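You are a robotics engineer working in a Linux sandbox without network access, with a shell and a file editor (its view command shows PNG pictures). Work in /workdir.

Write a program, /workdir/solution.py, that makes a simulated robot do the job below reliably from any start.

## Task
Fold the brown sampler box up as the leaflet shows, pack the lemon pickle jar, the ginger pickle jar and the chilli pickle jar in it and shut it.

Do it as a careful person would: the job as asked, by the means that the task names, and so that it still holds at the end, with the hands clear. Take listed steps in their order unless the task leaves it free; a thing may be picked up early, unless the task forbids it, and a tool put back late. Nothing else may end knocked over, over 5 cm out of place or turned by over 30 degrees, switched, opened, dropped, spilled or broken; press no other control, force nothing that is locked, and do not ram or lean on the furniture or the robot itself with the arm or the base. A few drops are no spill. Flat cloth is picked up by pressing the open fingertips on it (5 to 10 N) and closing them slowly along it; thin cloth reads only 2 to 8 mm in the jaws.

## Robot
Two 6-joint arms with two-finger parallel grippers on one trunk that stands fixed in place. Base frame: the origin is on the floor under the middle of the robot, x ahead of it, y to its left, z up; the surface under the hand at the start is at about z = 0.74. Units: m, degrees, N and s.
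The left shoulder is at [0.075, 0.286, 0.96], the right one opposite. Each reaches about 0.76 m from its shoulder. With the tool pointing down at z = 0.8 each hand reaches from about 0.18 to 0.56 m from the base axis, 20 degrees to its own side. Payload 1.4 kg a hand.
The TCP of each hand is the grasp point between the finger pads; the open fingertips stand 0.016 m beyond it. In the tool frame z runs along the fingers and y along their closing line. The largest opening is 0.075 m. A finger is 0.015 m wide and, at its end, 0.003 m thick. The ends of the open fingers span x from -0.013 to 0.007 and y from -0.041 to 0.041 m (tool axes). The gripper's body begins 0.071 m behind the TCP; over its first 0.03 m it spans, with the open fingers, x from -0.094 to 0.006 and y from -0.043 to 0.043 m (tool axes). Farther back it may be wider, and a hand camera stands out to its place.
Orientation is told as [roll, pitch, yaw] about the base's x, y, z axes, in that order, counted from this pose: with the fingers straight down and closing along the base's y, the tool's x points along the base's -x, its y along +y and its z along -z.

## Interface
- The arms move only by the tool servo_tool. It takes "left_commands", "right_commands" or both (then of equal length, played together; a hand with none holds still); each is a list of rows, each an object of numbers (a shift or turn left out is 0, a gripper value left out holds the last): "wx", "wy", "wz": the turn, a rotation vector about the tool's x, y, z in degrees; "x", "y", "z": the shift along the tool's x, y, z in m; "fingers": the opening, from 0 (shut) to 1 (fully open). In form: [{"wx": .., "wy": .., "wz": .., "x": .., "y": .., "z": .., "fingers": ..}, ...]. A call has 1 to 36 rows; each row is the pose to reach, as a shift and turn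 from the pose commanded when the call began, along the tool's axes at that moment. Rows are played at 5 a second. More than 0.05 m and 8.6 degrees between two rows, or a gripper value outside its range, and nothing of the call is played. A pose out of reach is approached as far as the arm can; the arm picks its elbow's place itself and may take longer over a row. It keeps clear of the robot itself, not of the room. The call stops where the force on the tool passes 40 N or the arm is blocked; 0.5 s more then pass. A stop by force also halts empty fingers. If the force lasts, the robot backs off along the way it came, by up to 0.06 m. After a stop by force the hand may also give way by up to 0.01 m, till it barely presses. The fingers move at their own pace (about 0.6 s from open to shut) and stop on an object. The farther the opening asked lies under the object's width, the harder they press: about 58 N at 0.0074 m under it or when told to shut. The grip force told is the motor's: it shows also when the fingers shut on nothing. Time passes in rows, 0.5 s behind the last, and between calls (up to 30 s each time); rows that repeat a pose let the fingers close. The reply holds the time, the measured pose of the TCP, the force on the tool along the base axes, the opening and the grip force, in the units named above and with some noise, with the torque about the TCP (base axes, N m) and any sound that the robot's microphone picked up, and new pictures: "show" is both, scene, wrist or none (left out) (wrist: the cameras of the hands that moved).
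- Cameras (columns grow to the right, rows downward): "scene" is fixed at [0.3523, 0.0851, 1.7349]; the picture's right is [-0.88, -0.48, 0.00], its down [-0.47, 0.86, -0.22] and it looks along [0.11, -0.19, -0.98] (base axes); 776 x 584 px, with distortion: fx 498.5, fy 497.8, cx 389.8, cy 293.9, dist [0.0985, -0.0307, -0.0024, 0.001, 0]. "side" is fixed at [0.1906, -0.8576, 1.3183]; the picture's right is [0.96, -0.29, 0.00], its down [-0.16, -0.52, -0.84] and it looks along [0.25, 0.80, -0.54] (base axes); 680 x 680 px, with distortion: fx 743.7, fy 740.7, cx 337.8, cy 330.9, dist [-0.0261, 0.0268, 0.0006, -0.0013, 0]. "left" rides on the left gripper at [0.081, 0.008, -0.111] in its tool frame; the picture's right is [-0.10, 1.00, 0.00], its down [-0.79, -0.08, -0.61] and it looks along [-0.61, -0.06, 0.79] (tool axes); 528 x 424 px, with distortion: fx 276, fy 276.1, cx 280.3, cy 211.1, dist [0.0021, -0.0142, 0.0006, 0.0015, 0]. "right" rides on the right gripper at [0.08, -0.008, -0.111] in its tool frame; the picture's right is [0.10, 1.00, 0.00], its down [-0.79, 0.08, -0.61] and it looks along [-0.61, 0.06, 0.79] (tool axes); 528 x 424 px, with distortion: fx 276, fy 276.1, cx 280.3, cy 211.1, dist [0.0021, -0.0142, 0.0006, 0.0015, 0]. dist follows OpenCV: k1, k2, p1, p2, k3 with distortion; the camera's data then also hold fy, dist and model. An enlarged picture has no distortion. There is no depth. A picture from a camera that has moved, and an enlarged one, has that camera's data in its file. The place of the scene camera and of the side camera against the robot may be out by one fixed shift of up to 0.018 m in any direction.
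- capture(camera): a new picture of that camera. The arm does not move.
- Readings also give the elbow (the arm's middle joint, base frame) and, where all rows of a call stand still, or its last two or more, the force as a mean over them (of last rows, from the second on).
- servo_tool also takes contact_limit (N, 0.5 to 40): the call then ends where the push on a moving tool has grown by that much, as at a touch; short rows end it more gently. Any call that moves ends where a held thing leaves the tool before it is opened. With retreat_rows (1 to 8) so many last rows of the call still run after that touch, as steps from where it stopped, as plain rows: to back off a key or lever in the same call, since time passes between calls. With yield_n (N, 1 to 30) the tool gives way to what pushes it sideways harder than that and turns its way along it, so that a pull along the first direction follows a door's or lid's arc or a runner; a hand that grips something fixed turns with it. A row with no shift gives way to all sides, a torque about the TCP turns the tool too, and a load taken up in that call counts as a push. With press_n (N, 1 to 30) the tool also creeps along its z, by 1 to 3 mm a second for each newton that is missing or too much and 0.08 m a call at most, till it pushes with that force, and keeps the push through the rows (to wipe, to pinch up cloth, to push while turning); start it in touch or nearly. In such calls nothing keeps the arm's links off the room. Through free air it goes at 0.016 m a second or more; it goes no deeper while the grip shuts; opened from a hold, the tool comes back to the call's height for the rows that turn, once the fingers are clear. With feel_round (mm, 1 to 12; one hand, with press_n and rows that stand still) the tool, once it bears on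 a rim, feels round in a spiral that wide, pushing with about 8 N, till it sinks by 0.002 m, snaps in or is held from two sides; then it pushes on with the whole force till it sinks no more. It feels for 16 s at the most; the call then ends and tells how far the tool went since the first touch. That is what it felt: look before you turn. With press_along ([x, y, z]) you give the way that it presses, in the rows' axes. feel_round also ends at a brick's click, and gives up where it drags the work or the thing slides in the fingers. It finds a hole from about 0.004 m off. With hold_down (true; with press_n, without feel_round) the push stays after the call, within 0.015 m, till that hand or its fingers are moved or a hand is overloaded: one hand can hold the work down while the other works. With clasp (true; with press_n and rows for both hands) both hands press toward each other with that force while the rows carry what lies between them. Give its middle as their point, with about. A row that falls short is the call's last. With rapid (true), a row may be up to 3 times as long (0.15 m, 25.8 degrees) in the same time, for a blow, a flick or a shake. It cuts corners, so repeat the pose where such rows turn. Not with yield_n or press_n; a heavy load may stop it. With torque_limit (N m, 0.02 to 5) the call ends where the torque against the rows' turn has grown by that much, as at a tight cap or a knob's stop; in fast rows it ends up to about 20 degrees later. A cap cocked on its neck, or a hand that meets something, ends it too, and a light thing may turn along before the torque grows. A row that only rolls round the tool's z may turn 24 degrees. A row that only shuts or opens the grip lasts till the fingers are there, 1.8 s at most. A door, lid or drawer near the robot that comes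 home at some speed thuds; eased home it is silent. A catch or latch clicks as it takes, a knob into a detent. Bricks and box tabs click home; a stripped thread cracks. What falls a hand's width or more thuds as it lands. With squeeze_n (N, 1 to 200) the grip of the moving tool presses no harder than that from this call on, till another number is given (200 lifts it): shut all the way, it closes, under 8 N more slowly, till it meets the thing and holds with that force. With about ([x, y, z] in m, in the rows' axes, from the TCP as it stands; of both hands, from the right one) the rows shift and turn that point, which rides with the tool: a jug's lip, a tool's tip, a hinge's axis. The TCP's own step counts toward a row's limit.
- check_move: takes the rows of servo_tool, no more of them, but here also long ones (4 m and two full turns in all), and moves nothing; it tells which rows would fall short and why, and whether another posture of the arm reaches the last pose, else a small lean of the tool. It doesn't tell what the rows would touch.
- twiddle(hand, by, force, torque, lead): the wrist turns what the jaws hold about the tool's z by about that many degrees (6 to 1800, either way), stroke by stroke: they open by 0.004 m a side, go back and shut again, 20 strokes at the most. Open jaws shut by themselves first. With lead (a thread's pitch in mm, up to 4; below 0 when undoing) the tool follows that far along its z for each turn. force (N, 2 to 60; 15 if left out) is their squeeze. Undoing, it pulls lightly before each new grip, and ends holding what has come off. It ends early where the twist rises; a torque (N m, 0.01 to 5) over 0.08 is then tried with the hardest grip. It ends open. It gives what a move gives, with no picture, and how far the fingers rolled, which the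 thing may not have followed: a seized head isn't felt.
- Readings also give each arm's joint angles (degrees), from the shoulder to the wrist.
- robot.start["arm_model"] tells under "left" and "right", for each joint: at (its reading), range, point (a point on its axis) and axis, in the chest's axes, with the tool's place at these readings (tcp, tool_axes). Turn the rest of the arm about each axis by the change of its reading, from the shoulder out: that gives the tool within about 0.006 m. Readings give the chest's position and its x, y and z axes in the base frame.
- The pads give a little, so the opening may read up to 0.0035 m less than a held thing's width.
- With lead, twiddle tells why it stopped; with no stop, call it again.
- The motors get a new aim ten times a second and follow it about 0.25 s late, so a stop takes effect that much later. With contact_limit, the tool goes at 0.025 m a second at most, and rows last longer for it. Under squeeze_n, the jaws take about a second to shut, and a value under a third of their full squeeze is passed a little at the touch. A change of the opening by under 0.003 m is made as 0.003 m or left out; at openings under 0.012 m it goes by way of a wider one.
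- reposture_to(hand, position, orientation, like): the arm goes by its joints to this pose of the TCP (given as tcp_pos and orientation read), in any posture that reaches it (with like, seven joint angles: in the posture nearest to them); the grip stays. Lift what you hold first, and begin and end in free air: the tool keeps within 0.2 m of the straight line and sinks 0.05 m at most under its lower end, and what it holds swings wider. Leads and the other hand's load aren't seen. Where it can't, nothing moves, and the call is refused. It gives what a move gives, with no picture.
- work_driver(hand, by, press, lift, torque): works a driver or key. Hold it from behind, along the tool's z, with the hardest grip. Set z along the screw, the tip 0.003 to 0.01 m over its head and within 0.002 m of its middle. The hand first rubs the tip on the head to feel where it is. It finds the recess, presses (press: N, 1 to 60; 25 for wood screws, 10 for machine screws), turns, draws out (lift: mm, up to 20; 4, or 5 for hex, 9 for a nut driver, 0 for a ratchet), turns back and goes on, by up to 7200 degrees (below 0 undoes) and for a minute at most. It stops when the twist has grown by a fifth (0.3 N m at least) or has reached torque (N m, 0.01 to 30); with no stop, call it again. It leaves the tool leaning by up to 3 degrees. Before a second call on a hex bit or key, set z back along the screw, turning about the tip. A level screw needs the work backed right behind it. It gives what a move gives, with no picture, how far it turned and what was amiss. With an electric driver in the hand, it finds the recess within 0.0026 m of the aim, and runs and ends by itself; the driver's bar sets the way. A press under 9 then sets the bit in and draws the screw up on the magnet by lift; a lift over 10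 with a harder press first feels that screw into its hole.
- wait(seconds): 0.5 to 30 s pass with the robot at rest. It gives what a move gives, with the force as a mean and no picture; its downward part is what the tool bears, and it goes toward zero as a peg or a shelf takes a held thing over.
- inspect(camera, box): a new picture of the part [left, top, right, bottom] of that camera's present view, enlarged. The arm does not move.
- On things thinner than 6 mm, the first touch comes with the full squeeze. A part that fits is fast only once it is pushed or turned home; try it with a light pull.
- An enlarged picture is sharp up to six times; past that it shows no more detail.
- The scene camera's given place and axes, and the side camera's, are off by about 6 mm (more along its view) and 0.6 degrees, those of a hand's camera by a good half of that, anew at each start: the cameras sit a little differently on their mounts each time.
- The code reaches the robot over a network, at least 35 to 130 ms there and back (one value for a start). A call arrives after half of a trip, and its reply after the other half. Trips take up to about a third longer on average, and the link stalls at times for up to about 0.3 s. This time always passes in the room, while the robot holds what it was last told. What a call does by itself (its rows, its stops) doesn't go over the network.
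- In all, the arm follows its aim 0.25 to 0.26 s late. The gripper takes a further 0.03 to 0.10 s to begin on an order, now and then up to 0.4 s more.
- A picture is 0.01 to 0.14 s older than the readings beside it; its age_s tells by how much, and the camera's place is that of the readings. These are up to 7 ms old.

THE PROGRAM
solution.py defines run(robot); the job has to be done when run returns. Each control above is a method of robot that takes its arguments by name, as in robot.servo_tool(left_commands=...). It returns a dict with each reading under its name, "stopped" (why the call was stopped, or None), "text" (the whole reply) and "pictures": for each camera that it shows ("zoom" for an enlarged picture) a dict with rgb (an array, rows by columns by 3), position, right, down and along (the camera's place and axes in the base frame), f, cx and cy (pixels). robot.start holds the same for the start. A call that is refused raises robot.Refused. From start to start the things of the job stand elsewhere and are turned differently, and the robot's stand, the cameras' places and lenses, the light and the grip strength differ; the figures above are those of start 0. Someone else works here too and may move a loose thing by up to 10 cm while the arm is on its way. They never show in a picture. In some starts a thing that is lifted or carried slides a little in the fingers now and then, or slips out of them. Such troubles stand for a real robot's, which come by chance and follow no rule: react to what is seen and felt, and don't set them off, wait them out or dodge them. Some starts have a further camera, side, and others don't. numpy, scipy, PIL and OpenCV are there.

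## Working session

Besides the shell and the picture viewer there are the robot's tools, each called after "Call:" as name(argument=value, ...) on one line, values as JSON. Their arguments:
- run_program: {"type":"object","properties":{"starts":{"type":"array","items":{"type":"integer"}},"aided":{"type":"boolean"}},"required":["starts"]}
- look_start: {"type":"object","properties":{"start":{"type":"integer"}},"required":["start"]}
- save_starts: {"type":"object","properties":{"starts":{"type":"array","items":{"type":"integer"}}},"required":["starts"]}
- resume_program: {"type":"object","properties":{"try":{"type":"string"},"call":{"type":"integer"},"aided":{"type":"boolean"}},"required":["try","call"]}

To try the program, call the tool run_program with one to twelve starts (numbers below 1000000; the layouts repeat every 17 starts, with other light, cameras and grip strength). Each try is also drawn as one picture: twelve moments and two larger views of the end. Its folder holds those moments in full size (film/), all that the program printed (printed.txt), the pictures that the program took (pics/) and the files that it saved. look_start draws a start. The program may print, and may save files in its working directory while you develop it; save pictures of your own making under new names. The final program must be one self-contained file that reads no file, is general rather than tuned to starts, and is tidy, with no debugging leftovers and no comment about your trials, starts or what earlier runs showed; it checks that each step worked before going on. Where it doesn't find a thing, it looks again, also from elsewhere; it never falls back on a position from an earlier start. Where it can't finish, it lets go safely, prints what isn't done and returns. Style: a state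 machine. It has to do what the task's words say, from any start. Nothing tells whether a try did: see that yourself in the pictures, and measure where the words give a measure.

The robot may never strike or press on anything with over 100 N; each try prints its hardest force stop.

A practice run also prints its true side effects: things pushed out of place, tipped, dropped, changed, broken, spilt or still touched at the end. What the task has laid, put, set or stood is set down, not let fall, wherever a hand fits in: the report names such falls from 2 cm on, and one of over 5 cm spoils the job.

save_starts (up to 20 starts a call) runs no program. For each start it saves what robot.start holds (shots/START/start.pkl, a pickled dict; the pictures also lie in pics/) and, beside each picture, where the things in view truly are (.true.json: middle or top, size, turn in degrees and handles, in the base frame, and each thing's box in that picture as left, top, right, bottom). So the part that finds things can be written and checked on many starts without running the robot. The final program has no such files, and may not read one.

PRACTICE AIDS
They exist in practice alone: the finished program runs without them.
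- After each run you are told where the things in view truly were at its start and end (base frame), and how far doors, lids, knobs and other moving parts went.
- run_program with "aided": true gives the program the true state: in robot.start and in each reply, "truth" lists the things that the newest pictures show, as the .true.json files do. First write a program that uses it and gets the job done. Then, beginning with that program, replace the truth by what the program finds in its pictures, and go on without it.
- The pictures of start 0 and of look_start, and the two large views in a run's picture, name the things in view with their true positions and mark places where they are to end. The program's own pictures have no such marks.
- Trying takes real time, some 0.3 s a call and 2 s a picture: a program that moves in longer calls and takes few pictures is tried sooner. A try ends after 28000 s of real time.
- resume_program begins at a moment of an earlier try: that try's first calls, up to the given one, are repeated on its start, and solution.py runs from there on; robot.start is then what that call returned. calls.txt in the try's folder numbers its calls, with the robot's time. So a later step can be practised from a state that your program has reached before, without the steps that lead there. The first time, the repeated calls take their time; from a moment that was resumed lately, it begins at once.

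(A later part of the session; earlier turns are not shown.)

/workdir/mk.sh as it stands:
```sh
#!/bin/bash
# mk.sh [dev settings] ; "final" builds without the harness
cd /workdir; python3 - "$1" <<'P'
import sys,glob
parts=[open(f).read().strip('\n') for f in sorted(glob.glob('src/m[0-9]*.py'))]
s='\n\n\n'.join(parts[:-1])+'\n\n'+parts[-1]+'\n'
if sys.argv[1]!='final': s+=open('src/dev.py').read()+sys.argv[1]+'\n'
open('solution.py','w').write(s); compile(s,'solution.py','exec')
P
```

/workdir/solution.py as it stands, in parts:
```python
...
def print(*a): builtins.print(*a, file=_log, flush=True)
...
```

```bash
cd /workdir && sed -n 545,674p src/m5_job.py; cat src/m6_run.py; cat src/dev.py
```

```text
        return self.pack

    # ---- jars and lid

    def place_box(self):
        """Brings the box back to where it is packed and shut, should it have been moved."""
        self.rest_both()
        self.locate('scene')
        cramped = self.room_at(self.box_place(), self.shutting_poses) < 2
        if self.misplaced(self.shut_place, 6 if cramped else 18):
            self.take_front_wall()
            self.carry('left', self.shut_place)
            self.let_go('left')
            self.rest('left')

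    def pack(self):
        """Packs the jar that is easiest to reach, or brings one closer. One that has dropped into the box is set anew."""
        self.place_box()
        self.find_jars([jar for jar in LIDS if jar not in self.done])
        if self.fallen:
            return self.clear_table
        outside = [jar for jar in LIDS if not self.packed(jar) or jar in self.upset and self.grasps(jar)]
        self.stowed = {jar: self.tracker.box.local(self.tracker.jar(jar)) for jar in LIDS if jar not in outside}
        self.done = self.done - set(LIDS) | set(self.stowed)
        if not outside:
            return self.lower_lid
        pocket = max(POCKETS, key=lambda pocket: min([50] + [np.linalg.norm(other - pocket) for other in self.stowed.values()]))
        targets = [(self.tracker.box.point(pocket), self.tracker.heading - 90 + yaw) for yaw in (10, 0)]
        moves = [(least < 0, move.grip, jar, move) for jar in outside for least in (2, -5) if (move := self.plan_move(jar, targets, least))]
        if not moves:
            self.shift_jar(max(outside, key=lambda jar: self.grasps(jar)[:1]), self.swept(self.shut_place))
        elif self.pick(*(chosen := min(moves, key=lambda move: move[:2])[2:])):
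            self.set_down(*chosen, pocket)
        return self.pack

    def at_back(self, u, z, lean=16, newtons=0, gap=75):
        """The right hand behind the box, told by its lower fingertip."""
        crease = self.tracker.box.crease((-86.5, 0, HALF), (-1, 0, 0), ALONG)
        return crease.finger(np.array([-86.5 - u, 0, z - HALF]), lean, -gap, pitch=8, force=unit([-1, 0, -0.3]) * newtons)

    def at_front(self, u, z, lean=50, gap=0, force=None):
        """The left hand before the box, told by its upper fingertip."""
        return self.front().finger(np.array([u - 86.5, 0, z - HALF]), lean, gap, pitch=22, force=force)

    def lower_lid(self):
        """One right finger raises the back wall and the other brings the lid down, until the wings are in the tray.
        The left fingers keep the box from sliding away."""
        self.approach('left', lambda: self.at_front(125, 80, 58))
        self.go('left', [self.at_front(115, 44, 54), self.at_front(87, 44)], pace=0.5)
        self.tracker.loosen(1)
        self.approach('right', lambda: self.at_back(-200, 25, 33, gap=20))
        self.go('right', [self.at_back(u, z, lean, gap=gap) for u, z, lean, gap in np.linspace((-200, 25, 33, 20), (-180, 13, 19, 75), 5)]
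                + [self.at_back(u, z) for u, z in ((-160, 11), (-140, 11), (-122, 11), (-119, 19), (-116, 27))])
        push = ((-112, 31, 2), (-108, 33, 3), (-104, 34, 4), (-100, 34, 5), (-96, 34, 6), (-92, 34, 7), (-88, 34, 7), (-88, 34, 7))
        self.rig.move({'left': [self.at_front(87, 44, force=np.array([-n, 0, 0])) for _, _, n in push],
                       'right': [self.at_back(u, z, 16, n) for u, z, n in push]})
        self.go('right', [self.at_back(-88, 34, lean, 6) for lean in steps(16, 56, 5)])
        self.go('left', [self.at_front(*at) for at in ((92, 44), (100, 44), (125, 44, 55), (135, 60, 60))])
        self.tracker.loosen(6, flap=4)
        self.locate('left', 'scene', spread=2, lead=1.5, guesses=[dict(back=back, lid=lid) for back, lid in ((HELD_BACK, 69), (72, 65), (58, 58))])
        require(self.slope() > 148 and min(self.tracker.angle(SIDES[s] + ' wing') for s in SIDES) > 75, 'the wings did not go in')
        return self.tuck_flap

    def tuck_flap(self):
        """The left hand straddles the lid's front edge: one finger folds the flap in, and then the other presses the lid down.
        The first reaches past the flap's free edge, since a push on the flap's face would drive the lid down too early."""
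        def edge(gape):
            return (-86.5, 0, HALF) + way(180 - HELD_BACK) * 48.9 + way(gape) * 163

        def astride(gape, lower, behind=22, newtons=0):
            upper = edge(gape) - way(gape) * behind + way(gape + 90) * HALF
            u, _, z = upper - lower
            return self.at_front(upper[0], upper[2], math.degrees(math.atan2(-u, z)), math.hypot(u, z), np.array([-newtons, 0, 0]))

        def folding(gape, angle, reach, behind):
            lower = edge(gape) + way(gape - angle) * reach + way(gape - angle + 90) * HALF
            return astride(gape, lower, behind, 3.5 * ramp(angle, 80, 115))

        course = [*np.linspace((23, 72, 50, 40), (23, 112, 46, 43), 7), *np.linspace((23, 112, 46, 43), (20, 118, 27, 28), 6),
                  (20, 118, 27, 28), (18, 118, 23, 24), *[(gape, 118, 21, 22) for gape in (16, 14, 12, 12)]]
        wide = folding(*course[0])
        wide = wide._replace(tip=wide.tip + self.tracker.box.axes[:, 0] * 0.005)
        self.go('left', [self.at_front(135, 90, 62), withdrawn(wide, 50), withdrawn(wide, 15), wide] + [folding(*step) for step in course])
        self.go('left', [astride(gape, (u, 0, z)) for gape, u, z in ((11.5, 76, 67), (11, 86, 70), (10, 100, 69), (8, 110, 62), (5, 112, 54), (2, 112, 46), (0, 112, 41))])
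        self.rig.move({'left': [astride(10, (112, 0, 68)), self.before_lid()],
                       'right': [withdrawn(self.arms['right'].pose, millimetres) for millimetres in (20, 80)]})
        self.tracker.loosen(6)
        self.look_at_lid()
        require(self.slope() > 168, 'the flap did not go in')
        self.done.add('flap in the tray')
        return self.press_lid

    def before_lid(self):
        return self.at_front(112, 120, 63, 60)

    def jars_show(self, camera):
        """Tells whether a camera sees jars in the box. It takes two, since the print on the box's lid may pass for one."""
        view = self.view(camera)
        lids = [spot_lid(view.picture, self.tracker.eye(view), jar) for jar in LIDS]
        return sum(np.abs(self.tracker.box.local(seen[0])[:2]).max() < 85 for seen in lids if seen) > 1

    def look_at_lid(self):
        """Sees how far the lid is open. The rim of an open tray looks much like a shut lid, but for the jars in it."""
        shapes = [(86, 74, 72), (86, 74, 50), (65, 62, 62), (45, 55, 62), (14, 45, 62)]
        if not (self.jars_show('scene') or self.jars_show('left')):
            shapes = [(87, 93, 88), (87, 85, 90)] + shapes[:-1]
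        self.locate('left', 'scene', spread=3, guesses=[dict(back=back, lid=lid, flap=flap) for back, lid, flap in shapes])

    def press_lid(self):
        """Presses the lid and the front wall's top home."""
        def on_top(u, z, newtons=0):
            return self.on_top(u, 0, z, newtons, (0.3, -0.15))

        self.rest('left')
        self.approach('right', lambda: on_top(62, 110))
        for u, newtons in ((60, 10), (82, 24), (80.5, 29)):
            self.go('right', [on_top(u, z) for z in (80, 70, 62, 57)] + [on_top(u, 54, newtons * k) for k in (0.3, 0.6) + (1,) * 10] + [on_top(u, 80)])
        self.tracker.expect('top', 88, 5)
        self.tracker.expect('inner', 91, 5)
        self.rest('right')
        return self.inspect

    def inspect(self):
        self.travel('left', self.before_lid())
        self.tracker.loosen(3)
        self.look_at_lid()
        require(self.slope() > 174, 'the lid does not stay shut')
        self.done.add('shut lid')
        self.rest('left')
        return None
    # ---- the machine

    def free_hand(self, hand):
        """Lets go of whatever the hand holds, without dropping it, and draws the hand back."""
        arm = self.arms[hand]
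        if self.picked and arm.grip > 30 and 38 < arm.width < 47 and np.linalg.norm(arm.pose.tip - self.picked[0]) > 0.01:
            home = Aim(*self.picked)
            with contextlib.suppress(Trouble):
                self.go(hand, [raised(arm.pose, 68 + (home.tip - arm.pose.tip)[2] * 1000)] + [raised(home, z) for z in (68, 12, 5, 1, -1)], pace=0.5)
        pose = arm.pose._replace(opening=min(arm.width + 14, 75) if arm.width > 1 else 0)
        if not self.resting(hand):
            for aims in ([pose] * 3, [withdrawn(pose, 30)], [raised(withdrawn(pose, 30), 50)]):
                with contextlib.suppress(Trouble):
                    self.go(hand, aims, squeeze_n=200)
        self.pinching.discard(hand)

    def free_hands(self):
        self.free_hand('right')
        with contextlib.suppress(Trouble):
            self.level_tray()
        self.free_hand('left')
        for hand in ('right', 'left', 'right'):
            with contextlib.suppress(Trouble):
                self.rest(hand)

    def recover(self):
        """With the hands clear, looks at how things stand, and strikes off what has come undone."""
        self.free_hands()
        if not self.found:
            return self.survey
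        tracker = self.tracker
        tracker.loosen(10, **{name: 4 if name in self.done & {'flap', 'near wing', 'far wing'} else 10 for name in NAMES[1:] if tracker.angle(name) > 10})
        if self.done.issuperset(LIDS):
            self.travel('left', self.before_lid())
            self.look_at_lid()
            self.done.discard('flap in the tray')
            if self.slope() > 168:
                self.done.add('flap in the tray')
                return self.press_lid
            if self.slope() < 135:
                self.place_box()
        else:
            self.look_round()
        self.done -= {name for name, least in LEAST.items() if tracker.angle(name) < least - 8 and ('ear' not in name or tracker.angle('front') < 20)}
        return self.clear_table

    def look_round(self):
        """Finds the box again, with the fixed camera and with each hand above it, and sees whether a fold has come undone."""
        guesses = [{}]
        if 'front wall' not in self.done:
            guesses += [{name: angle} for name in self.done if 'ear' in name.split() for angle in (90, 55, 10)]
        if 'front wall' not in self.done and 'far front ear' in self.done:
            guesses += [dict(front=a, top=b / 2, inner=b / 2) for a, b in ((2, 2), (25, 15), (48, 50), (50, 95), (88, 95), (88, 170))]
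        self.locate('scene', guesses=guesses)
        for hand in HANDS:
            tip = self.tracker.box.point((40, 0, 160))
            tip[:2] = np.clip(tip[:2], (0.34, -0.07), (0.42, 0.05))
            with contextlib.suppress(Trouble):
                self.travel(hand, Aim(tip, facing(self.arms[hand].radial(tip), 15), 75))
            self.locate(hand, 'scene', guesses=guesses)
            self.rest(hand)

    def work(self, state):
        """Runs the states. After a step that went wrong it recovers and goes on with the first step that is not done."""
        visits = collections.Counter()
        while state and max(self.failures.values(), default=0) < 5:
            visits[state.__name__] += 1
            try:
                require(visits[state.__name__] < 25, 'no headway')
                state = state()
            except Trouble as trouble:
                print(f'{state.__name__}: {trouble}')
                self.failures[state.__name__] += 1
                state = self.recover
        if state:
            self.free_hands()
            print('Not done:', ', '.join(part + ' jar' * (part in LIDS) for _, parts in STEPS for part in parts if part not in self.done))
        else:
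            print('The box is folded, packed and shut.')


def run(robot):
    job = Job(robot)
    job.work(job.survey)


# ================================================================ development harness
import builtins, pickle, glob, os, time as _time, traceback, inspect as _ins
np.set_printoptions(precision=0, suppress=True, linewidth=200)
_log, _trace = open('log.txt', 'w'), open('trace.txt', 'w')
def print(*a): builtins.print(*a, file=_log, flush=True)
TRUE = {'front wall': 'front', 'wall top': 'top', 'inner wall': 'inner', 'back wall': 'back', 'lid': 'lid', 'lid flap': 'flap'}
for _a, _b in (('left', 'far'), ('right', 'near')):
    TRUE.update({_a + ' side': _b + ' wall', _a + ' front ear': _b + ' front ear', _a + ' back ear': _b + ' back ear', _a + ' lid wing': _b + ' wing'})
def short(n): return ''.join(w[0] for w in n.split()[:-1]).upper() + n.split()[-1][:3 if ' ' not in n else 2]
class Proxy:
    def __init__(s, robot): s.robot, s.start, s.n, s.last, s.truth, s.Refused = robot, robot.start, 0, robot.start, {}, robot.Refused
    def __getattr__(s, name):
        def call(**k):
            r = getattr(s.robot, name)(**k); s.n += 1
            if 'time' in r: s.last = r
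            if name in ('capture', 'inspect') and 'truth' in r: s.truth = {t['name']: t for t in r['truth']}
            odd = [l for l in r['text'].split('\n') if not l.startswith(('left_', 'right_', 'chest', 'time', 'head pan', 'left joints', 'right joints', 'stops so far'))]
            if name != 'servo_tool': odd = [l for l in odd if 'heard' in l or 'stopped' in l]
            if odd: print('   !', where(), ' | '.join(odd).replace('out of reach, approached as far as the arm can', 'OOR').replace('; the commanded pose is now the measured one', '').replace(' (the readings are from after the stop)', '')[:200])
            return r
        return call
def where():
    f = _ins.currentframe(); out = []
    while f:
        if hasattr(Job, f.f_code.co_name) and f.f_code.co_name not in ('go', 'look', 'locate', 'work', 'see_jars', 'explain', 'measure', 'look_at_lid'): out.append('%s:%d' % (f.f_code.co_name, f.f_lineno))
        f = f.f_back
    return out[0].split(':')[0] + '<' + out[1] if len(out) > 1 and hasattr(Hands, out[0].split(':')[0]) else out[0] if out else ''
class D: troubles = 0; job = None; k = 0; state = ''; quiet = False
def overlay(view, fit, text):
    tr, p = D.job.tracker, view.picture; im = p.rgb[:, :, ::-1].copy(); eye = tr.eye(view)
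    panel, flat = tr.outline.visible(tr.x[6:20], tr.box.local(eye.origin))[:2]; Rs, ts = unfold(tr.x[6:20])
    X = eye.local(tr.box.point(np.einsum('nij,nj->ni', Rs[panel], flat) + ts[panel])) / 1000
    for uv in np.clip(p.pixels(X[X[:, 2] > .03]), -99, 9999): cv2.circle(im, (int(uv[0] * 4), int(uv[1] * 4)), 4, (0, 255, 0) if fit else (0, 0, 255), -1, cv2.LINE_AA, 2)
    im = cv2.resize(im, (528, int(im.shape[0] * 528 / im.shape[1])), interpolation=cv2.INTER_AREA)[:424]
    cv2.putText(im, text, (3, 36), 0, .6, (0, 255, 255), 1, cv2.LINE_AA); cv2.imwrite('a%03d.png' % D.k, im); D.k += 1
def compare():
    tr, T = D.job.tracker, D.job.rig.robot.truth; out = ''
    for n, m in TRUE.items():
        t = T.get('brown sampler box ' + n)
        if t and (abs(t['now'] - D.seen.get(m, (0, 0))[0]) > 2 or abs(tr.angle(m) - t['now'] - D.seen.get(m, (0, 0))[1]) > 2.5):
            out += ' %s=%.0f%+.0f' % (short(m), t['now'], tr.angle(m) - t['now']); D.seen[m] = t['now'], tr.angle(m) - t['now']
    b = T.get('brown sampler box')
    if b:
        e = np.r_[(tr.x[:2] - b['centre'][:2]) * 1000, tr.heading - b['yaw'] + 90]; at = np.r_[np.array(b['centre'][:2]) * 1000, b['yaw'] - 90, b['tilt']]
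        if np.abs(at - D.seen.get('at', 0)).max() > 2.5: out += ' box(%.0f %.0f %.0f t%.0f)' % tuple(at); D.seen['at'] = at
        if np.abs(e - D.seen.get('e', 0)).max() > 2: out += ' err(%.0f %.0f %.1f)' % tuple(e); D.seen['e'] = e
    return out
D.seen = {}; Tracker.SOURCE['side'] = slice(20, 26)
_observe, _move = Tracker.observe, Rig.move
def observe(tr, view):
    fit = _observe(tr, view); text = where()
    if text.startswith('search') or D.quiet: return fit
    s = 'NONE' if fit is None else 's%.2f z%.0f' % (np.average(fit['support'], weights=fit['weight']), fit['surprise']); c = compare()
    if c or fit is None or fit['surprise'] > 20 or D.state in WATCH: print('  a%d %s %s %s%s' % (D.k, view.camera[0].upper(), text, s, c))
    overlay(view, fit, text); return fit
def move(rig, ways, *a, **k):
    try: _move(rig, ways, *a, **k)
    finally:
        B = rig.tracker.box
        for h in ways:
            arm = rig.arms[h]
            builtins.print('%d %s %s tip%s F%s |%.0f| w%.1f g%.0f' % (rig.robot.n, where(), h[0], B.local(arm.pose.tip), arm.force @ B.axes, np.linalg.norm(arm.force), arm.width, arm.grip), file=_trace, flush=True)
        if D.state in WATCH and not where().startswith('travel'):
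            B = rig.tracker.box
            for h in ways:
                arm = rig.arms[h]; extra = ''
                if WATCH[D.state]:
                    cam = WATCH[D.state] if WATCH[D.state] != 'hand' else h; extra = 'a%d' % D.k
                    x, P, post = rig.tracker.x.copy(), rig.tracker.P.copy(), dict(rig.tracker.posture)
                    overlay(rig.view(cam, None if cam == 'side' else B.point((-40, 0, 30)), .2), None, where()); extra += compare()
                    rig.tracker.x, rig.tracker.P, rig.tracker.posture = x, P, post
                print('    %s %s tip%s F%s w%.1f g%.0f %s' % (where(), h[0], B.local(arm.pose.tip), arm.force @ B.axes, arm.width, arm.grip, extra))
_locate, _explain = Hands.locate, Hands.explain
def explain(job, views, slide, *a):
    q, D.quiet = D.quiet, True; r = _explain(job, views, slide, *a); D.quiet = q; D.tried.append('%d:%.1f/%.2f' % (slide, *r[:2])); return r
def locate(job, *cameras, guesses=({},), **k):
    tr = job.tracker; views = {c: job.view(c) for c in cameras}; crease = list(guesses[0])
    if len(guesses) > 1 and any(n.endswith(' ear') for g in guesses for n in g):
        pickle.dump((tr.state, dict(tr.posture), set(tr.locked), [(v.camera, v.picture.__dict__, v.carrier.__dict__, v.mount, v.modes) for v in views.values()], guesses, k, job.rig.robot.truth), open('case%03d.pkl' % D.k, 'wb'))
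    job.view, D.quiet, D.tried, ok = (lambda c: views.get(c) or Hands.view(job, c)), True, [], None
    try: r = _locate(job, *cameras, guesses=guesses, **k); ok = True; return r
    finally:
        D.quiet = False; job.__dict__.pop('view', 0); c = compare(); text = where()
        if c or len(D.tried) > 1 or crease or D.state in WATCH:
            print('  a%d %s %s %s%s%s' % (D.k, ''.join(c[0].upper() for c in cameras), text, ' '.join(D.tried), ''.join(' [%s %.0f]' % (short(n), tr.angle(n)) for n in crease), c))
        for v in views.values(): overlay(v, ok, text)
D.tried = []
Tracker.observe, Rig.move, Hands.locate, Hands.explain = observe, move, locate, explain
def run(robot):
    proxy = Proxy(robot)
    if robot.start['time'] > .5:
        num = os.getcwd().split('start')[-1]; best = None
        for f in sorted(glob.glob('/workdir/runs/*_start%s/snap*.pkl' % num)):
            n, state, last, blob = pickle.load(open(f, 'rb'))
            d = abs(last['time'] - robot.start['time']) * .002 + sum(np.linalg.norm(np.array(last[h + '_tcp_pos']) - robot.start[h + '_tcp_pos']) for h in HANDS)
            if state != 'exp' and (best is None or d <= best[0]): best = d, f, n, state, blob
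        print('resumed', round(best[0], 4), best[1]); proxy.n, state = best[2:4]
        job = Job.__new__(Job); job.rig = Rig.__new__(Rig); job.tracker = Tracker(); blob = pickle.loads(best[4])
        job.tipped = job.picked = None; job.stowed = {}; job.fallen = {}; job.upset = set(); job.tried = []; job.failures = collections.Counter(); job.__dict__.update(blob['job']); job.tracker.__dict__.update(blob['tracker']); job.rig.__dict__.update(blob['rig'])
        job.rig.robot, job.rig.tracker = proxy, job.tracker; job.arms = job.rig.arms = {}
        for h, d in blob['arms'].items():
            arm = job.arms[h] = Arm.__new__(Arm); arm.__dict__.update(d); arm.tracker = job.tracker
            arm.chain = Chain.__new__(Chain); arm.chain.__dict__.update(d['chain'])
            if not hasattr(arm, 'joints'): arm.read(robot.start); arm.stopped = True; arm.chain.limits = arm.chain.limits + np.array([1, -1]) * RAD; arm.chain.limits[2, 0] = Chain.ELBOW_STRAIGHT * RAD
        for arm in job.arms.values(): arm.chain.limits[2, 0] = Chain.ELBOW_STRAIGHT * RAD
        state = FROM or {'shut': 'lower_lid'}.get(state, state)
    else: job, state = Job(proxy), 'survey'
    D.job = job
    def wrapped(name):
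        method = getattr(job, name)
        def state():
            D.state = name
            blob = dict(job={k: v for k, v in job.__dict__.items() if k not in ('rig', 'tracker', 'arms') and not callable(v)},
                        tracker={k: v for k, v in job.tracker.__dict__.items() if k != 'outline'},
                        rig={k: v for k, v in job.rig.__dict__.items() if k not in ('robot', 'tracker', 'arms')},
                        arms={h: {k: (v.__dict__ if k == 'chain' else v) for k, v in a.__dict__.items() if k != 'tracker'} for h, a in job.arms.items()})
            pickle.dump((proxy.n, name, {k: v for k, v in proxy.last.items() if k != 'pictures'}, pickle.dumps(blob)), open('snap%03d.pkl' % proxy.n, 'wb'))
            print('== %s call %d t%.0f cpu%.0f' % (name, proxy.n, proxy.last['time'], _time.process_time()))
            if name == 'clear_table' and not D.seen.get('leaf'): D.seen['leaf'] = 1; print('   ! leaflet', job.tracker.leaflet and np.array(job.tracker.leaflet) * (1000, 1000, 1))
            if name == STOP: raise SystemExit
            try: return method()
            except Trouble as t:
                tb = [f for f in traceback.extract_tb(t.__traceback__) if hasattr(Job, f.name)]
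                print('TROUBLE', t, [(f.name, f.lineno) for f in tb])
                post = dict(job.tracker.posture), job.tracker.state
                for cam in ('scene', 'left', 'right'): overlay(job.rig.view(cam, job.tracker.box.point((0, 0, 30)), .3), None, 'TROUBLE')
                job.tracker.posture, job.tracker.state = post; print('  a%d-%d %s' % (D.k - 3, D.k - 1, compare())); D.troubles += 1
                if D.troubles > RECOVER * 3: raise SystemExit
                raise
        state.__name__ = name
        return state
    for name in STATES: setattr(job, name, wrapped(name))
    try: job.work(getattr(job, state))
    except SystemExit: pass
    except Exception: print(traceback.format_exc()[-900:])
    print('END call %d t%.0f cpu%.0f' % (proxy.n, proxy.last['time'], _time.process_time()))
STATES = 'survey clear_table pull_blank side_walls claw_wall pinch_wall bend_wall back_ears front_ears roll_front lock_front back_wall crease_lid wings flap pack lower_lid tuck_flap press_lid inspect recover'.split()
WATCH, STOP, FROM, RECOVER = {}, None, None, True
SPLIT = {}
_go = Hands.go
def go(job, hand, aims, **k):
    cuts = SPLIT.get((D.state, len(aims)), [])
    for a, b in zip([0] + cuts, cuts + [None]): _go(job, hand, aims[a:b], **k)
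Hands.go = go
```

```bash
cd /workdir && sed -i 's/3.5 \* ramp(angle, 80, 115)/2 * ramp(angle, 80, 115)/' src/m5_job.py && ./mk.sh final && wc solution.py && python3 -c "
for s in (248,254,249,244,240,243,241,245): print(s, s%17)" && python3 -m pyflakes solution.py 2>&1 | head; grep -n "#" solution.py | head -40
```

```text
  2389  15616 127138 solution.py
248 10
254 16
249 11
244 6
240 2
243 5
241 3
245 7
python3.13: No module named pyflakes
27:# ---------------------------------------------------------------- geometry
75:# A pose of the point midway between the fingertips, with the opening in mm and the force
76:# that the hand is to exert at a point (at the fingertips unless given).
189:# ---------------------------------------------------------------- the carton
310:# ---------------------------------------------------------------- seeing
312:# The colours of the jars' lids: redness, yellowness and hue, and the least chroma and redness, as in shadow.
659:# ---------------------------------------------------------------- where things are
853:# ---------------------------------------------------------------- the robot
1133:# ---------------------------------------------------------------- moves and looks that all steps share
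1137:# The places of the table that a hand looks at in search of a jar.
1140:# Grips on a jar, each reaching farther than the last: the hand's pitch, and how far the fingertips pass the jar's middle.
1143:# The hand's pitches between which a fallen jar is turned up, the fullest turn first.
1146:# How a jar is moved: by which hand, in which grip, and how far the hand is swung round at the jar and at its new place.
1376:    # ---- jars
1631:# ---------------------------------------------------------------- the job
1633:# Where the box is worked on (x, y, heading), so that both arms reach the part in hand.
1643:# The steps of the job in their order: the state that begins each, and what it gets done.
1649:# The least angles at which the creases have to stay for the later steps.
1652:# The angle of the back wall while a finger holds it against the ears.
1655:# The gap in millimetres that the hands should have at a working place, and the shifts that may give it, the smallest first.
1730:    # ---- side walls
1841:    # ---- ears
1876:            # An ear is so small that the guesses are compared once more, now that the box's place is settled.
1924:    # ---- front wall
2012:    # ---- back wall, wings and flap
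2177:    # ---- jars and lid
2306:    # ---- the machine
```

Call:
run_program(starts=[248,254,249,244,240,241])

```text
start 248: the program ran to its end; ended at 903 s after 353 calls; force stops 0; side effects: none; picture: runs/129_start248/film.png
truly, at the start (base frame, m): brown sampler box middle [0.443, 0.019, 0.741], turned 140.0 degrees; lemon pickle jar middle [0.639, 0.212, 0.76], turned -66.0 degrees; brown sampler box inside top [0.442, 0.018, 0.743], turned 140.0 degrees; ginger pickle jar middle [0.679, 0.127, 0.76], turned 172.0 degrees; chilli pickle jar middle [0.747, -0.003, 0.76], turned -141.0 degrees; brown sampler box right front ear middle [0.434, 0.173, 0.741], turned to -0.0 degrees (shut 90.0, open 0.0); brown sampler box right side middle [0.362, 0.087, 0.741], turned to 0.0 degrees (shut 90.0, open 0.0); brown sampler box right lid wing middle [0.229, -0.089, 0.741], turned to 0.0 degrees (shut 90.0, open 0.0); brown sampler box right back ear middle [0.291, 0.001, 0.741], turned to 0.0 degrees (shut 90.0, open 0.0); brown sampler box lid middle [0.305, -0.148, 0.741], turned to 0.0 degrees (shut 90.0, open 0.0); brown sampler box front wall middle [0.514, 0.105, 0.741], turned to -0.0 degrees (shut 90.0, open 0.0); brown sampler box wall top middle [0.532, 0.126, 0.741], turned to -0.0 degrees (shut 90.0, open 0.0); brown sampler box back wall middle [0.372, -0.067, 0.741], turned to -0.0 degrees (shut 90.0, open 0.0); brown sampler box inner wall middle [0.55, 0.147, 0.741], turned to 0.0 degrees (shut 90.0, open 0.0); brown sampler box lid flap middle [0.24, -0.226, 0.741], turned to 0.0 degrees (shut 90.0, open 0.0); brown sampler box left lid wing middle [0.377, -0.212, 0.741], turned to 0.0 degrees (shut 90.0, open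 0.0)
truly, at the end (base frame, m): brown sampler box middle [0.407, 0.013, 0.741], turned 162.0 degrees; lemon pickle jar middle [0.452, 0.02, 0.763], turned -66.0 degrees; brown sampler box inside top [0.407, 0.011, 0.743], turned 162.0 degrees; ginger pickle jar middle [0.397, -0.024, 0.763], turned 179.0 degrees; brown sampler box right front ear middle [0.384, 0.109, 0.766], turned to 89.6 degrees (shut 90.0, open 0.0); brown sampler box wall top middle [0.434, 0.092, 0.791], turned to 76.7 degrees (shut 90.0, open 0.0); brown sampler box right side middle [0.33, 0.039, 0.766], turned to 89.7 degrees (shut 90.0, open 0.0); brown sampler box front wall middle [0.435, 0.095, 0.766], turned to 89.6 degrees (shut 90.0, open 0.0); brown sampler box inner wall middle [0.433, 0.089, 0.768], turned to 102.2 degrees (shut 90.0, open 0.0); brown sampler box right lid wing middle [0.332, 0.033, 0.768], turned to 87.9 degrees (shut 90.0, open 0.0); brown sampler box lid flap middle [0.431, 0.084, 0.764], turned to 85.0 degrees (shut 90.0, open 0.0); brown sampler box lid middle [0.405, 0.006, 0.787], turned to 94.7 degrees (shut 90.0, open 0.0); brown sampler box left front ear middle [0.484, 0.076, 0.766], turned to 89.6 degrees (shut 90.0, open 0.0); brown sampler box right back ear middle [0.33, -0.049, 0.766], turned to 89.5 degrees (shut 90.0, open 0.0); leaflet middle [0.608, -0.298, 0.873], turned -152.0 degrees; brown sampler box left lid wing middle [0.478, -0.015, 0.768], turned to 94.6 degrees (shut 90.0, open 0.0)
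truly, parts that move: brown sampler box right front ear turns from 90 (shut) to 0 (open) degrees: -0 at the start, -16.1 to 90.1 on the way, 89.6 at the end; brown sampler box right side turns from 90 (shut) to 0 (open) degrees: 0 at the start, 0 to 143.5 on the way, 89.7 at the end; brown sampler box right lid wing turns from 90 (shut) to 0 (open) degrees: 0 at the start, -0.2 to 161.1 on the way, 87.9 at the end; brown sampler box right back ear turns from 90 (shut) to 0 (open) degrees: 0 at the start, -16.5 to 108.6 on the way, 89.5 at the end; brown sampler box lid turns from 90 (shut) to 0 (open) degrees: 0 at the start, -2.8 to 94.7 on the way, 94.7 at the end; brown sampler box front wall turns from 90 (shut) to 0 (open) degrees: -0 at the start, -0.1 to 90.5 on the way, 89.6 at the end; brown sampler box wall top turns from 90 (shut) to 0 (open) degrees: -0 at the start, -0.4 to 84.3 on the way, 76.7 at the end; brown sampler box back wall turns from 90 (shut) to 0 (open) degrees: -0 at the start, -1.8 to 90.6 on the way, 87.4 at the end
The box is folded, packed and shut.

start 254: the program ran to its end; ended at 938 s after 395 calls; force stops 0; side effects: none; picture: runs/129_start254/film.png
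truly, at the start (base frame, m): brown sampler box middle [0.338, -0.038, 0.741], turned 142.0 degrees; lemon pickle jar middle [0.453, 0.157, 0.76], turned 134.0 degrees; brown sampler box inside top [0.337, -0.039, 0.743], turned 142.0 degrees; ginger pickle jar middle [0.55, 0.144, 0.76], turned -141.0 degrees; chilli pickle jar middle [0.661, 0.144, 0.76], turned -177.0 degrees; brown sampler box right front ear middle [0.325, 0.116, 0.741], turned to -0.0 degrees (shut 90.0, open 0.0); brown sampler box inner wall middle [0.441, 0.093, 0.741], turned to 0.0 degrees (shut 90.0, open 0.0); brown sampler box wall top middle [0.424, 0.072, 0.741], turned to -0.0 degrees (shut 90.0, open 0.0); brown sampler box front wall middle [0.407, 0.05, 0.741], turned to -0.0 degrees (shut 90.0, open 0.0); brown sampler box back wall middle [0.269, -0.125, 0.741], turned to -0.0 degrees (shut 90.0, open 0.0); brown sampler box right side middle [0.255, 0.028, 0.741], turned to 0.0 degrees (shut 90.0, open 0.0); brown sampler box right back ear middle [0.186, -0.059, 0.741], turned to 0.0 degrees (shut 90.0, open 0.0); brown sampler box left back ear middle [0.353, -0.19, 0.741], turned to 0.0 degrees (shut 90.0, open 0.0); brown sampler box left side middle [0.421, -0.103, 0.741], turned to 0.0 degrees (shut 90.0, open 0.0); brown sampler box lid middle [0.203, -0.208, 0.741], turned to 0.0 degrees (shut 90.0, open 0.0); brown sampler box left front ear middle [0.491, -0.015, 0.741], turned to -0.0 degrees (shut 90.0, open 0.0)
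truly, at the end (base frame, m): brown sampler box middle [0.396, -0.015, 0.741], turned 163.0 degrees; brown sampler box inside top [0.395, -0.017, 0.743], turned 163.0 degrees; chilli pickle jar middle [0.384, 0.015, 0.763], turned -170.0 degrees; brown sampler box right front ear middle [0.37, 0.08, 0.766], turned to 89.6 degrees (shut 90.0, open 0.0); brown sampler box wall top middle [0.42, 0.065, 0.791], turned to 80.8 degrees (shut 90.0, open 0.0); brown sampler box front wall middle [0.421, 0.068, 0.766], turned to 89.5 degrees (shut 90.0, open 0.0); brown sampler box inner wall middle [0.419, 0.061, 0.767], turned to 98.3 degrees (shut 90.0, open 0.0); brown sampler box lid flap middle [0.418, 0.057, 0.764], turned to 85.1 degrees (shut 90.0, open 0.0); brown sampler box right side middle [0.318, 0.009, 0.766], turned to 89.8 degrees (shut 90.0, open 0.0); brown sampler box right lid wing middle [0.322, 0.003, 0.768], turned to 93.9 degrees (shut 90.0, open 0.0); brown sampler box left front ear middle [0.47, 0.049, 0.766], turned to 89.6 degrees (shut 90.0, open 0.0); brown sampler box lid middle [0.394, -0.022, 0.787], turned to 94.6 degrees (shut 90.0, open 0.0); leaflet middle [0.597, -0.317, 0.873], turned -144.0 degrees; brown sampler box back wall middle [0.37, -0.099, 0.766], turned to 87.6 degrees (shut 90.0, open 0.0); brown sampler box right back ear middle [0.319, -0.079, 0.766], turned to 89.4 degrees (shut 90.0, open 0.0); brown sampler box left back ear middle [0.423, -0.111, 0.766], turned to 89.4 degrees (shut 90.0, open 0.0)
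truly, parts that move: brown sampler box right front ear turns from 90 (shut) to 0 (open) degrees: -0 at the start, -17 to 90.9 on the way, 89.6 at the end; brown sampler box inner wall turns from 90 (shut) to 0 (open) degrees: 0 at the start, 0 to 110.7 on the way, 98.3 at the end; brown sampler box wall top turns from 90 (shut) to 0 (open) degrees: -0 at the start, -0.4 to 80.9 on the way, 80.8 at the end; brown sampler box front wall turns from 90 (shut) to 0 (open) degrees: -0 at the start, -0.1 to 90.5 on the way, 89.5 at the end; brown sampler box back wall turns from 90 (shut) to 0 (open) degrees: -0 at the start, -1.7 to 90.5 on the way, 87.6 at the end; brown sampler box right side turns from 90 (shut) to 0 (open) degrees: 0 at the start, 0 to 143.7 on the way, 89.8 at the end; brown sampler box right back ear turns from 90 (shut) to 0 (open) degrees: 0 at the start, -17.3 to 149.2 on the way, 89.4 at the end; brown sampler box left back ear turns from 90 (shut) to 0 (open) degrees: 0 at the start, -18.7 to 91.4 on the way, 89.4 at the end
back_ears: a jar stands in the way
The box is folded, packed and shut.

start 249: the program ran to its end; ended at 865 s after 377 calls; force stops 0; side effects: none; picture: runs/129_start249/film.png
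truly, at the start (base frame, m): brown sampler box middle [0.409, -0.085, 0.741], turned 140.0 degrees; lemon pickle jar middle [0.552, 0.082, 0.76], turned 103.0 degrees; brown sampler box inside top [0.408, -0.086, 0.743], turned 140.0 degrees; ginger pickle jar middle [0.499, 0.156, 0.76], turned -120.0 degrees; chilli pickle jar middle [0.634, 0.183, 0.76], turned 136.0 degrees; brown sampler box right side middle [0.327, -0.017, 0.741], turned to 0.0 degrees (shut 90.0, open 0.0); brown sampler box right back ear middle [0.256, -0.102, 0.741], turned to 0.0 degrees (shut 90.0, open 0.0); brown sampler box back wall middle [0.337, -0.17, 0.741], turned to -0.0 degrees (shut 90.0, open 0.0); brown sampler box right lid wing middle [0.193, -0.192, 0.741], turned to 0.0 degrees (shut 90.0, open 0.0); brown sampler box right front ear middle [0.4, 0.069, 0.741], turned to -0.0 degrees (shut 90.0, open 0.0); brown sampler box lid middle [0.269, -0.251, 0.741], turned to 0.0 degrees (shut 90.0, open 0.0); brown sampler box front wall middle [0.48, 0.0, 0.741], turned to -0.0 degrees (shut 90.0, open 0.0); brown sampler box left side middle [0.49, -0.153, 0.741], turned to 0.0 degrees (shut 90.0, open 0.0); brown sampler box left back ear middle [0.419, -0.238, 0.741], turned to 0.0 degrees (shut 90.0, open 0.0); brown sampler box wall top middle [0.498, 0.022, 0.741], turned to -0.0 degrees (shut 90.0, open 0.0); brown sampler box inner wall middle [0.516, 0.043, 0.741], turned to 0.0 degrees (shut 90.0, open 0.0)
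truly, at the end (base frame, m): brown sampler box middle [0.399, 0.015, 0.741], turned 163.0 degrees; lemon pickle jar middle [0.445, 0.024, 0.763], turned 119.0 degrees; brown sampler box inside top [0.398, 0.013, 0.743], turned 163.0 degrees; ginger pickle jar middle [0.393, -0.022, 0.763], turned -109.0 degrees; chilli pickle jar middle [0.391, 0.045, 0.763], turned 136.0 degrees; brown sampler box right front ear middle [0.373, 0.11, 0.766], turned to 89.6 degrees (shut 90.0, open 0.0); brown sampler box wall top middle [0.423, 0.095, 0.79], turned to 91.9 degrees (shut 90.0, open 0.0); brown sampler box front wall middle [0.424, 0.098, 0.766], turned to 89.4 degrees (shut 90.0, open 0.0); brown sampler box lid flap middle [0.42, 0.087, 0.769], turned to 86.7 degrees (shut 90.0, open 0.0); brown sampler box inner wall middle [0.422, 0.091, 0.766], turned to 87.3 degrees (shut 90.0, open 0.0); brown sampler box right side middle [0.321, 0.038, 0.766], turned to 89.7 degrees (shut 90.0, open 0.0); brown sampler box right lid wing middle [0.325, 0.033, 0.771], turned to 92.3 degrees (shut 90.0, open 0.0); brown sampler box lid middle [0.397, 0.008, 0.79], turned to 93.0 degrees (shut 90.0, open 0.0); brown sampler box left front ear middle [0.473, 0.08, 0.766], turned to 89.6 degrees (shut 90.0, open 0.0); leaflet middle [0.587, -0.33, 0.873], turned -152.0 degrees; brown sampler box left lid wing middle [0.47, -0.011, 0.771], turned to 93.9 degrees (shut 90.0, open 0.0)
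truly, parts that move: brown sampler box right side turns from 90 (shut) to 0 (open) degrees: 0 at the start, 0 to 144.1 on the way, 89.7 at the end; brown sampler box right back ear turns from 90 (shut) to 0 (open) degrees: 0 at the start, -18 to 110.2 on the way, 89.4 at the end; brown sampler box back wall turns from 90 (shut) to 0 (open) degrees: -0 at the start, -1.7 to 90.6 on the way, 87.5 at the end; brown sampler box right lid wing turns from 90 (shut) to 0 (open) degrees: 0 at the start, 0 to 170.2 on the way, 92.3 at the end; brown sampler box right front ear turns from 90 (shut) to 0 (open) degrees: -0 at the start, -17.7 to 90.6 on the way, 89.6 at the end; brown sampler box lid turns from 90 (shut) to 0 (open) degrees: 0 at the start, -2.9 to 94.7 on the way, 93 at the end; brown sampler box front wall turns from 90 (shut) to 0 (open) degrees: -0 at the start, -0 to 90.5 on the way, 89.4 at the end; brown sampler box left side turns from 90 (shut) to 0 (open) degrees: 0 at the start, 0 to 143.8 on the way, 89.7 at the end
The box is folded, packed and shut.

start 244: the program ran to its end; ended at 855 s after 362 calls; force stops 0; side effects: none; picture: runs/129_start244/film.png
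truly, at the start (base frame, m): brown sampler box middle [0.31, -0.193, 0.741], turned 141.0 degrees; lemon pickle jar middle [0.668, -0.008, 0.76], turned 36.0 degrees; brown sampler box inside top [0.309, -0.194, 0.743], turned 141.0 degrees; ginger pickle jar middle [0.493, 0.093, 0.76], turned -131.0 degrees; chilli pickle jar middle [0.538, -0.091, 0.76], turned 83.0 degrees; brown sampler box left side middle [0.392, -0.26, 0.741], turned to 0.0 degrees (shut 90.0, open 0.0); brown sampler box back wall middle [0.24, -0.279, 0.741], turned to -0.0 degrees (shut 90.0, open 0.0); brown sampler box front wall middle [0.381, -0.107, 0.741], turned to -0.0 degrees (shut 90.0, open 0.0); brown sampler box left back ear middle [0.322, -0.345, 0.741], turned to 0.0 degrees (shut 90.0, open 0.0); brown sampler box right side middle [0.228, -0.125, 0.741], turned to 0.0 degrees (shut 90.0, open 0.0); brown sampler box left front ear middle [0.464, -0.173, 0.741], turned to -0.0 degrees (shut 90.0, open 0.0); brown sampler box wall top middle [0.399, -0.085, 0.741], turned to -0.0 degrees (shut 90.0, open 0.0); brown sampler box right front ear middle [0.3, -0.038, 0.741], turned to -0.0 degrees (shut 90.0, open 0.0); brown sampler box right back ear middle [0.158, -0.211, 0.741], turned to 0.0 degrees (shut 90.0, open 0.0); brown sampler box inner wall middle [0.416, -0.064, 0.741], turned to 0.0 degrees (shut 90.0, open 0.0); leaflet middle [0.424, -0.474, 0.873], turned -137.0 degrees
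truly, at the end (base frame, m): brown sampler box middle [0.39, -0.004, 0.741], turned 166.0 degrees; lemon pickle jar middle [0.384, 0.025, 0.763], turned 59.0 degrees; brown sampler box inside top [0.389, -0.006, 0.743], turned 166.0 degrees; ginger pickle jar middle [0.438, 0.008, 0.763], turned -109.0 degrees; chilli pickle jar middle [0.388, -0.042, 0.763], turned 119.0 degrees; leaflet middle [0.424, -0.474, 0.873], turned -137.0 degrees; brown sampler box right front ear middle [0.359, 0.089, 0.766], turned to 89.6 degrees (shut 90.0, open 0.0); brown sampler box wall top middle [0.41, 0.077, 0.791], turned to 88.5 degrees (shut 90.0, open 0.0); brown sampler box front wall middle [0.411, 0.08, 0.766], turned to 89.4 degrees (shut 90.0, open 0.0); brown sampler box inner wall middle [0.409, 0.073, 0.767], turned to 90.7 degrees (shut 90.0, open 0.0); brown sampler box lid flap middle [0.408, 0.069, 0.768], turned to 86.2 degrees (shut 90.0, open 0.0); brown sampler box right side middle [0.311, 0.015, 0.766], turned to 89.5 degrees (shut 90.0, open 0.0); brown sampler box right lid wing middle [0.315, 0.01, 0.77], turned to 94.3 degrees (shut 90.0, open 0.0); brown sampler box left front ear middle [0.461, 0.064, 0.766], turned to 89.6 degrees (shut 90.0, open 0.0); brown sampler box lid middle [0.388, -0.011, 0.789], turned to 93.5 degrees (shut 90.0, open 0.0); brown sampler box back wall middle [0.369, -0.09, 0.766], turned to 87.5 degrees (shut 90.0, open 0.0)
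truly, parts that move: brown sampler box left side turns from 90 (shut) to 0 (open) degrees: 0 at the start, 0 to 144.4 on the way, 89.5 at the end; brown sampler box back wall turns from 90 (shut) to 0 (open) degrees: -0 at the start, -1.7 to 90.5 on the way, 87.5 at the end; brown sampler box front wall turns from 90 (shut) to 0 (open) degrees: -0 at the start, -0 to 90.5 on the way, 89.4 at the end; brown sampler box left back ear turns from 90 (shut) to 0 (open) degrees: 0 at the start, -19 to 91.6 on the way, 89.4 at the end; brown sampler box right side turns from 90 (shut) to 0 (open) degrees: 0 at the start, 0 to 142.5 on the way, 89.5 at the end; brown sampler box left front ear turns from 90 (shut) to 0 (open) degrees: -0 at the start, -18.7 to 93 on the way, 89.6 at the end; brown sampler box wall top turns from 90 (shut) to 0 (open) degrees: -0 at the start, -0.3 to 88.5 on the way, 88.5 at the end; brown sampler box right front ear turns from 90 (shut) to 0 (open) degrees: -0 at the start, -17.9 to 91.7 on the way, 89.6 at the end
The box is folded, packed and shut.

start 240: the program ran to its end; ended at 850 s after 362 calls; force stops 0; side effects: none; picture: runs/129_start240/film.png
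truly, at the start (base frame, m): brown sampler box middle [0.342, -0.08, 0.741], turned 158.0 degrees; lemon pickle jar middle [0.546, 0.018, 0.76], turned -157.0 degrees; brown sampler box inside top [0.342, -0.082, 0.743], turned 158.0 degrees; ginger pickle jar middle [0.542, 0.15, 0.76], turned 4.0 degrees; chilli pickle jar middle [0.601, -0.056, 0.76], turned 177.0 degrees; brown sampler box inner wall middle [0.404, 0.075, 0.741], turned to 0.0 degrees (shut 90.0, open 0.0); brown sampler box wall top middle [0.394, 0.049, 0.741], turned to -0.0 degrees (shut 90.0, open 0.0); brown sampler box right front ear middle [0.285, 0.063, 0.741], turned to -0.0 degrees (shut 90.0, open 0.0); brown sampler box back wall middle [0.302, -0.184, 0.741], turned to -0.0 degrees (shut 90.0, open 0.0); brown sampler box front wall middle [0.383, 0.023, 0.741], turned to -0.0 degrees (shut 90.0, open 0.0); brown sampler box right side middle [0.244, -0.042, 0.741], turned to 0.0 degrees (shut 90.0, open 0.0); brown sampler box right back ear middle [0.203, -0.145, 0.741], turned to 0.0 degrees (shut 90.0, open 0.0); brown sampler box left side middle [0.441, -0.119, 0.741], turned to 0.0 degrees (shut 90.0, open 0.0); brown sampler box left back ear middle [0.4, -0.222, 0.741], turned to 0.0 degrees (shut 90.0, open 0.0); brown sampler box lid middle [0.263, -0.283, 0.741], turned to 0.0 degrees (shut 90.0, open 0.0); brown sampler box left front ear middle [0.482, -0.015, 0.741], turned to -0.0 degrees (shut 90.0, open 0.0)
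truly, at the end (base frame, m): brown sampler box middle [0.393, -0.006, 0.741], turned 166.0 degrees; brown sampler box inside top [0.393, -0.007, 0.743], turned 166.0 degrees; ginger pickle jar middle [0.44, 0.006, 0.763], turned 18.0 degrees; chilli pickle jar middle [0.38, 0.023, 0.763], turned 150.0 degrees; leaflet middle [0.463, -0.433, 0.873], turned -124.0 degrees; brown sampler box right front ear middle [0.362, 0.088, 0.766], turned to 89.6 degrees (shut 90.0, open 0.0); brown sampler box wall top middle [0.413, 0.075, 0.79], turned to 91.7 degrees (shut 90.0, open 0.0); brown sampler box front wall middle [0.414, 0.079, 0.766], turned to 89.4 degrees (shut 90.0, open 0.0); brown sampler box inner wall middle [0.412, 0.072, 0.766], turned to 87.5 degrees (shut 90.0, open 0.0); brown sampler box lid flap middle [0.411, 0.067, 0.769], turned to 86.7 degrees (shut 90.0, open 0.0); brown sampler box right side middle [0.314, 0.013, 0.766], turned to 89.6 degrees (shut 90.0, open 0.0); brown sampler box right lid wing middle [0.319, 0.008, 0.771], turned to 95.6 degrees (shut 90.0, open 0.0); brown sampler box lid middle [0.392, -0.013, 0.79], turned to 93.0 degrees (shut 90.0, open 0.0); brown sampler box back wall middle [0.373, -0.091, 0.766], turned to 87.5 degrees (shut 90.0, open 0.0); brown sampler box left lid wing middle [0.466, -0.028, 0.771], turned to 94.2 degrees (shut 90.0, open 0.0); brown sampler box left side middle [0.473, -0.025, 0.766], turned to 89.6 degrees (shut 90.0, open 0.0)
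truly, parts that move: brown sampler box inner wall turns from 90 (shut) to 0 (open) degrees: 0 at the start, 0 to 108.1 on the way, 87.5 at the end; brown sampler box wall top turns from 90 (shut) to 0 (open) degrees: -0 at the start, -0.4 to 91.7 on the way, 91.7 at the end; brown sampler box right front ear turns from 90 (shut) to 0 (open) degrees: -0 at the start, -16.3 to 90.2 on the way, 89.6 at the end; brown sampler box back wall turns from 90 (shut) to 0 (open) degrees: -0 at the start, -1.7 to 90.6 on the way, 87.5 at the end; brown sampler box front wall turns from 90 (shut) to 0 (open) degrees: -0 at the start, -0.1 to 90.5 on the way, 89.4 at the end; brown sampler box right side turns from 90 (shut) to 0 (open) degrees: 0 at the start, 0 to 143.5 on the way, 89.6 at the end; brown sampler box right back ear turns from 90 (shut) to 0 (open) degrees: 0 at the start, -16.7 to 118 on the way, 89.4 at the end; brown sampler box left side turns from 90 (shut) to 0 (open) degrees: 0 at the start, 0 to 143.4 on the way, 89.6 at the end
The box is folded, packed and shut.

start 241: the program ran to its end; ended at 867 s after 349 calls; force stops 0; side effects: none; picture: runs/129_start241/film.png
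truly, at the start (base frame, m): brown sampler box middle [0.433, -0.123, 0.741], turned 160.0 degrees; lemon pickle jar middle [0.723, 0.001, 0.76], turned 47.0 degrees; brown sampler box inside top [0.433, -0.124, 0.743], turned 160.0 degrees; ginger pickle jar middle [0.615, 0.078, 0.76], turned 175.0 degrees; chilli pickle jar middle [0.593, 0.179, 0.76], turned 28.0 degrees; brown sampler box right back ear middle [0.296, -0.19, 0.741], turned to 0.0 degrees (shut 90.0, open 0.0); brown sampler box right side middle [0.334, -0.086, 0.741], turned to 0.0 degrees (shut 90.0, open 0.0); brown sampler box back wall middle [0.395, -0.227, 0.741], turned to -0.0 degrees (shut 90.0, open 0.0); brown sampler box right lid wing middle [0.267, -0.297, 0.741], turned to 0.0 degrees (shut 90.0, open 0.0); brown sampler box lid middle [0.359, -0.327, 0.741], turned to 0.0 degrees (shut 90.0, open 0.0); brown sampler box right front ear middle [0.373, 0.019, 0.741], turned to -0.0 degrees (shut 90.0, open 0.0); brown sampler box front wall middle [0.472, -0.018, 0.741], turned to -0.0 degrees (shut 90.0, open 0.0); brown sampler box left back ear middle [0.495, -0.263, 0.741], turned to 0.0 degrees (shut 90.0, open 0.0); brown sampler box left side middle [0.533, -0.159, 0.741], turned to 0.0 degrees (shut 90.0, open 0.0); brown sampler box wall top middle [0.481, 0.008, 0.741], turned to -0.0 degrees (shut 90.0, open 0.0); brown sampler box left lid wing middle [0.448, -0.363, 0.741], turned to 0.0 degrees (shut 90.0, open 0.0)
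truly, at the end (base frame, m): brown sampler box middle [0.404, -0.011, 0.741], turned 166.0 degrees; lemon pickle jar middle [0.394, 0.015, 0.763], turned 2.0 degrees; brown sampler box inside top [0.404, -0.012, 0.743], turned 166.0 degrees; ginger pickle jar middle [0.4, -0.049, 0.763], turned -167.0 degrees; chilli pickle jar middle [0.452, 0.001, 0.763], turned 67.0 degrees; brown sampler box right front ear middle [0.373, 0.083, 0.766], turned to 89.6 degrees (shut 90.0, open 0.0); brown sampler box wall top middle [0.424, 0.07, 0.79], turned to 92.7 degrees (shut 90.0, open 0.0); brown sampler box front wall middle [0.425, 0.074, 0.766], turned to 89.4 degrees (shut 90.0, open 0.0); brown sampler box inner wall middle [0.423, 0.067, 0.766], turned to 86.5 degrees (shut 90.0, open 0.0); brown sampler box lid flap middle [0.422, 0.062, 0.767], turned to 86.1 degrees (shut 90.0, open 0.0); brown sampler box right side middle [0.325, 0.009, 0.766], turned to 89.7 degrees (shut 90.0, open 0.0); brown sampler box right lid wing middle [0.329, 0.003, 0.77], turned to 92.8 degrees (shut 90.0, open 0.0); brown sampler box left front ear middle [0.475, 0.058, 0.766], turned to 89.6 degrees (shut 90.0, open 0.0); brown sampler box lid middle [0.403, -0.018, 0.789], turned to 93.6 degrees (shut 90.0, open 0.0); tube connector middle [-0.008, -0.524, 0.746], turned -45.0 degrees; brown sampler box back wall middle [0.384, -0.096, 0.766], turned to 87.5 degrees (shut 90.0, open 0.0)
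truly, parts that move: brown sampler box right back ear turns from 90 (shut) to 0 (open) degrees: 0 at the start, -19.3 to 111.2 on the way, 89.4 at the end; brown sampler box right side turns from 90 (shut) to 0 (open) degrees: 0 at the start, 0 to 144.6 on the way, 89.7 at the end; brown sampler box back wall turns from 90 (shut) to 0 (open) degrees: -0 at the start, -1.7 to 90.5 on the way, 87.5 at the end; brown sampler box right lid wing turns from 90 (shut) to 0 (open) degrees: 0 at the start, 0 to 172 on the way, 92.8 at the end; brown sampler box lid turns from 90 (shut) to 0 (open) degrees: 0 at the start, -2.9 to 94.7 on the way, 93.6 at the end; brown sampler box right front ear turns from 90 (shut) to 0 (open) degrees: -0 at the start, -19 to 90.3 on the way, 89.6 at the end; brown sampler box front wall turns from 90 (shut) to 0 (open) degrees: -0 at the start, -0.1 to 90.5 on the way, 89.4 at the end; brown sampler box left back ear turns from 90 (shut) to 0 (open) degrees: 0 at the start, -17.9 to 90.5 on the way, 89.4 at the end
The box is folded, packed and shut.
```

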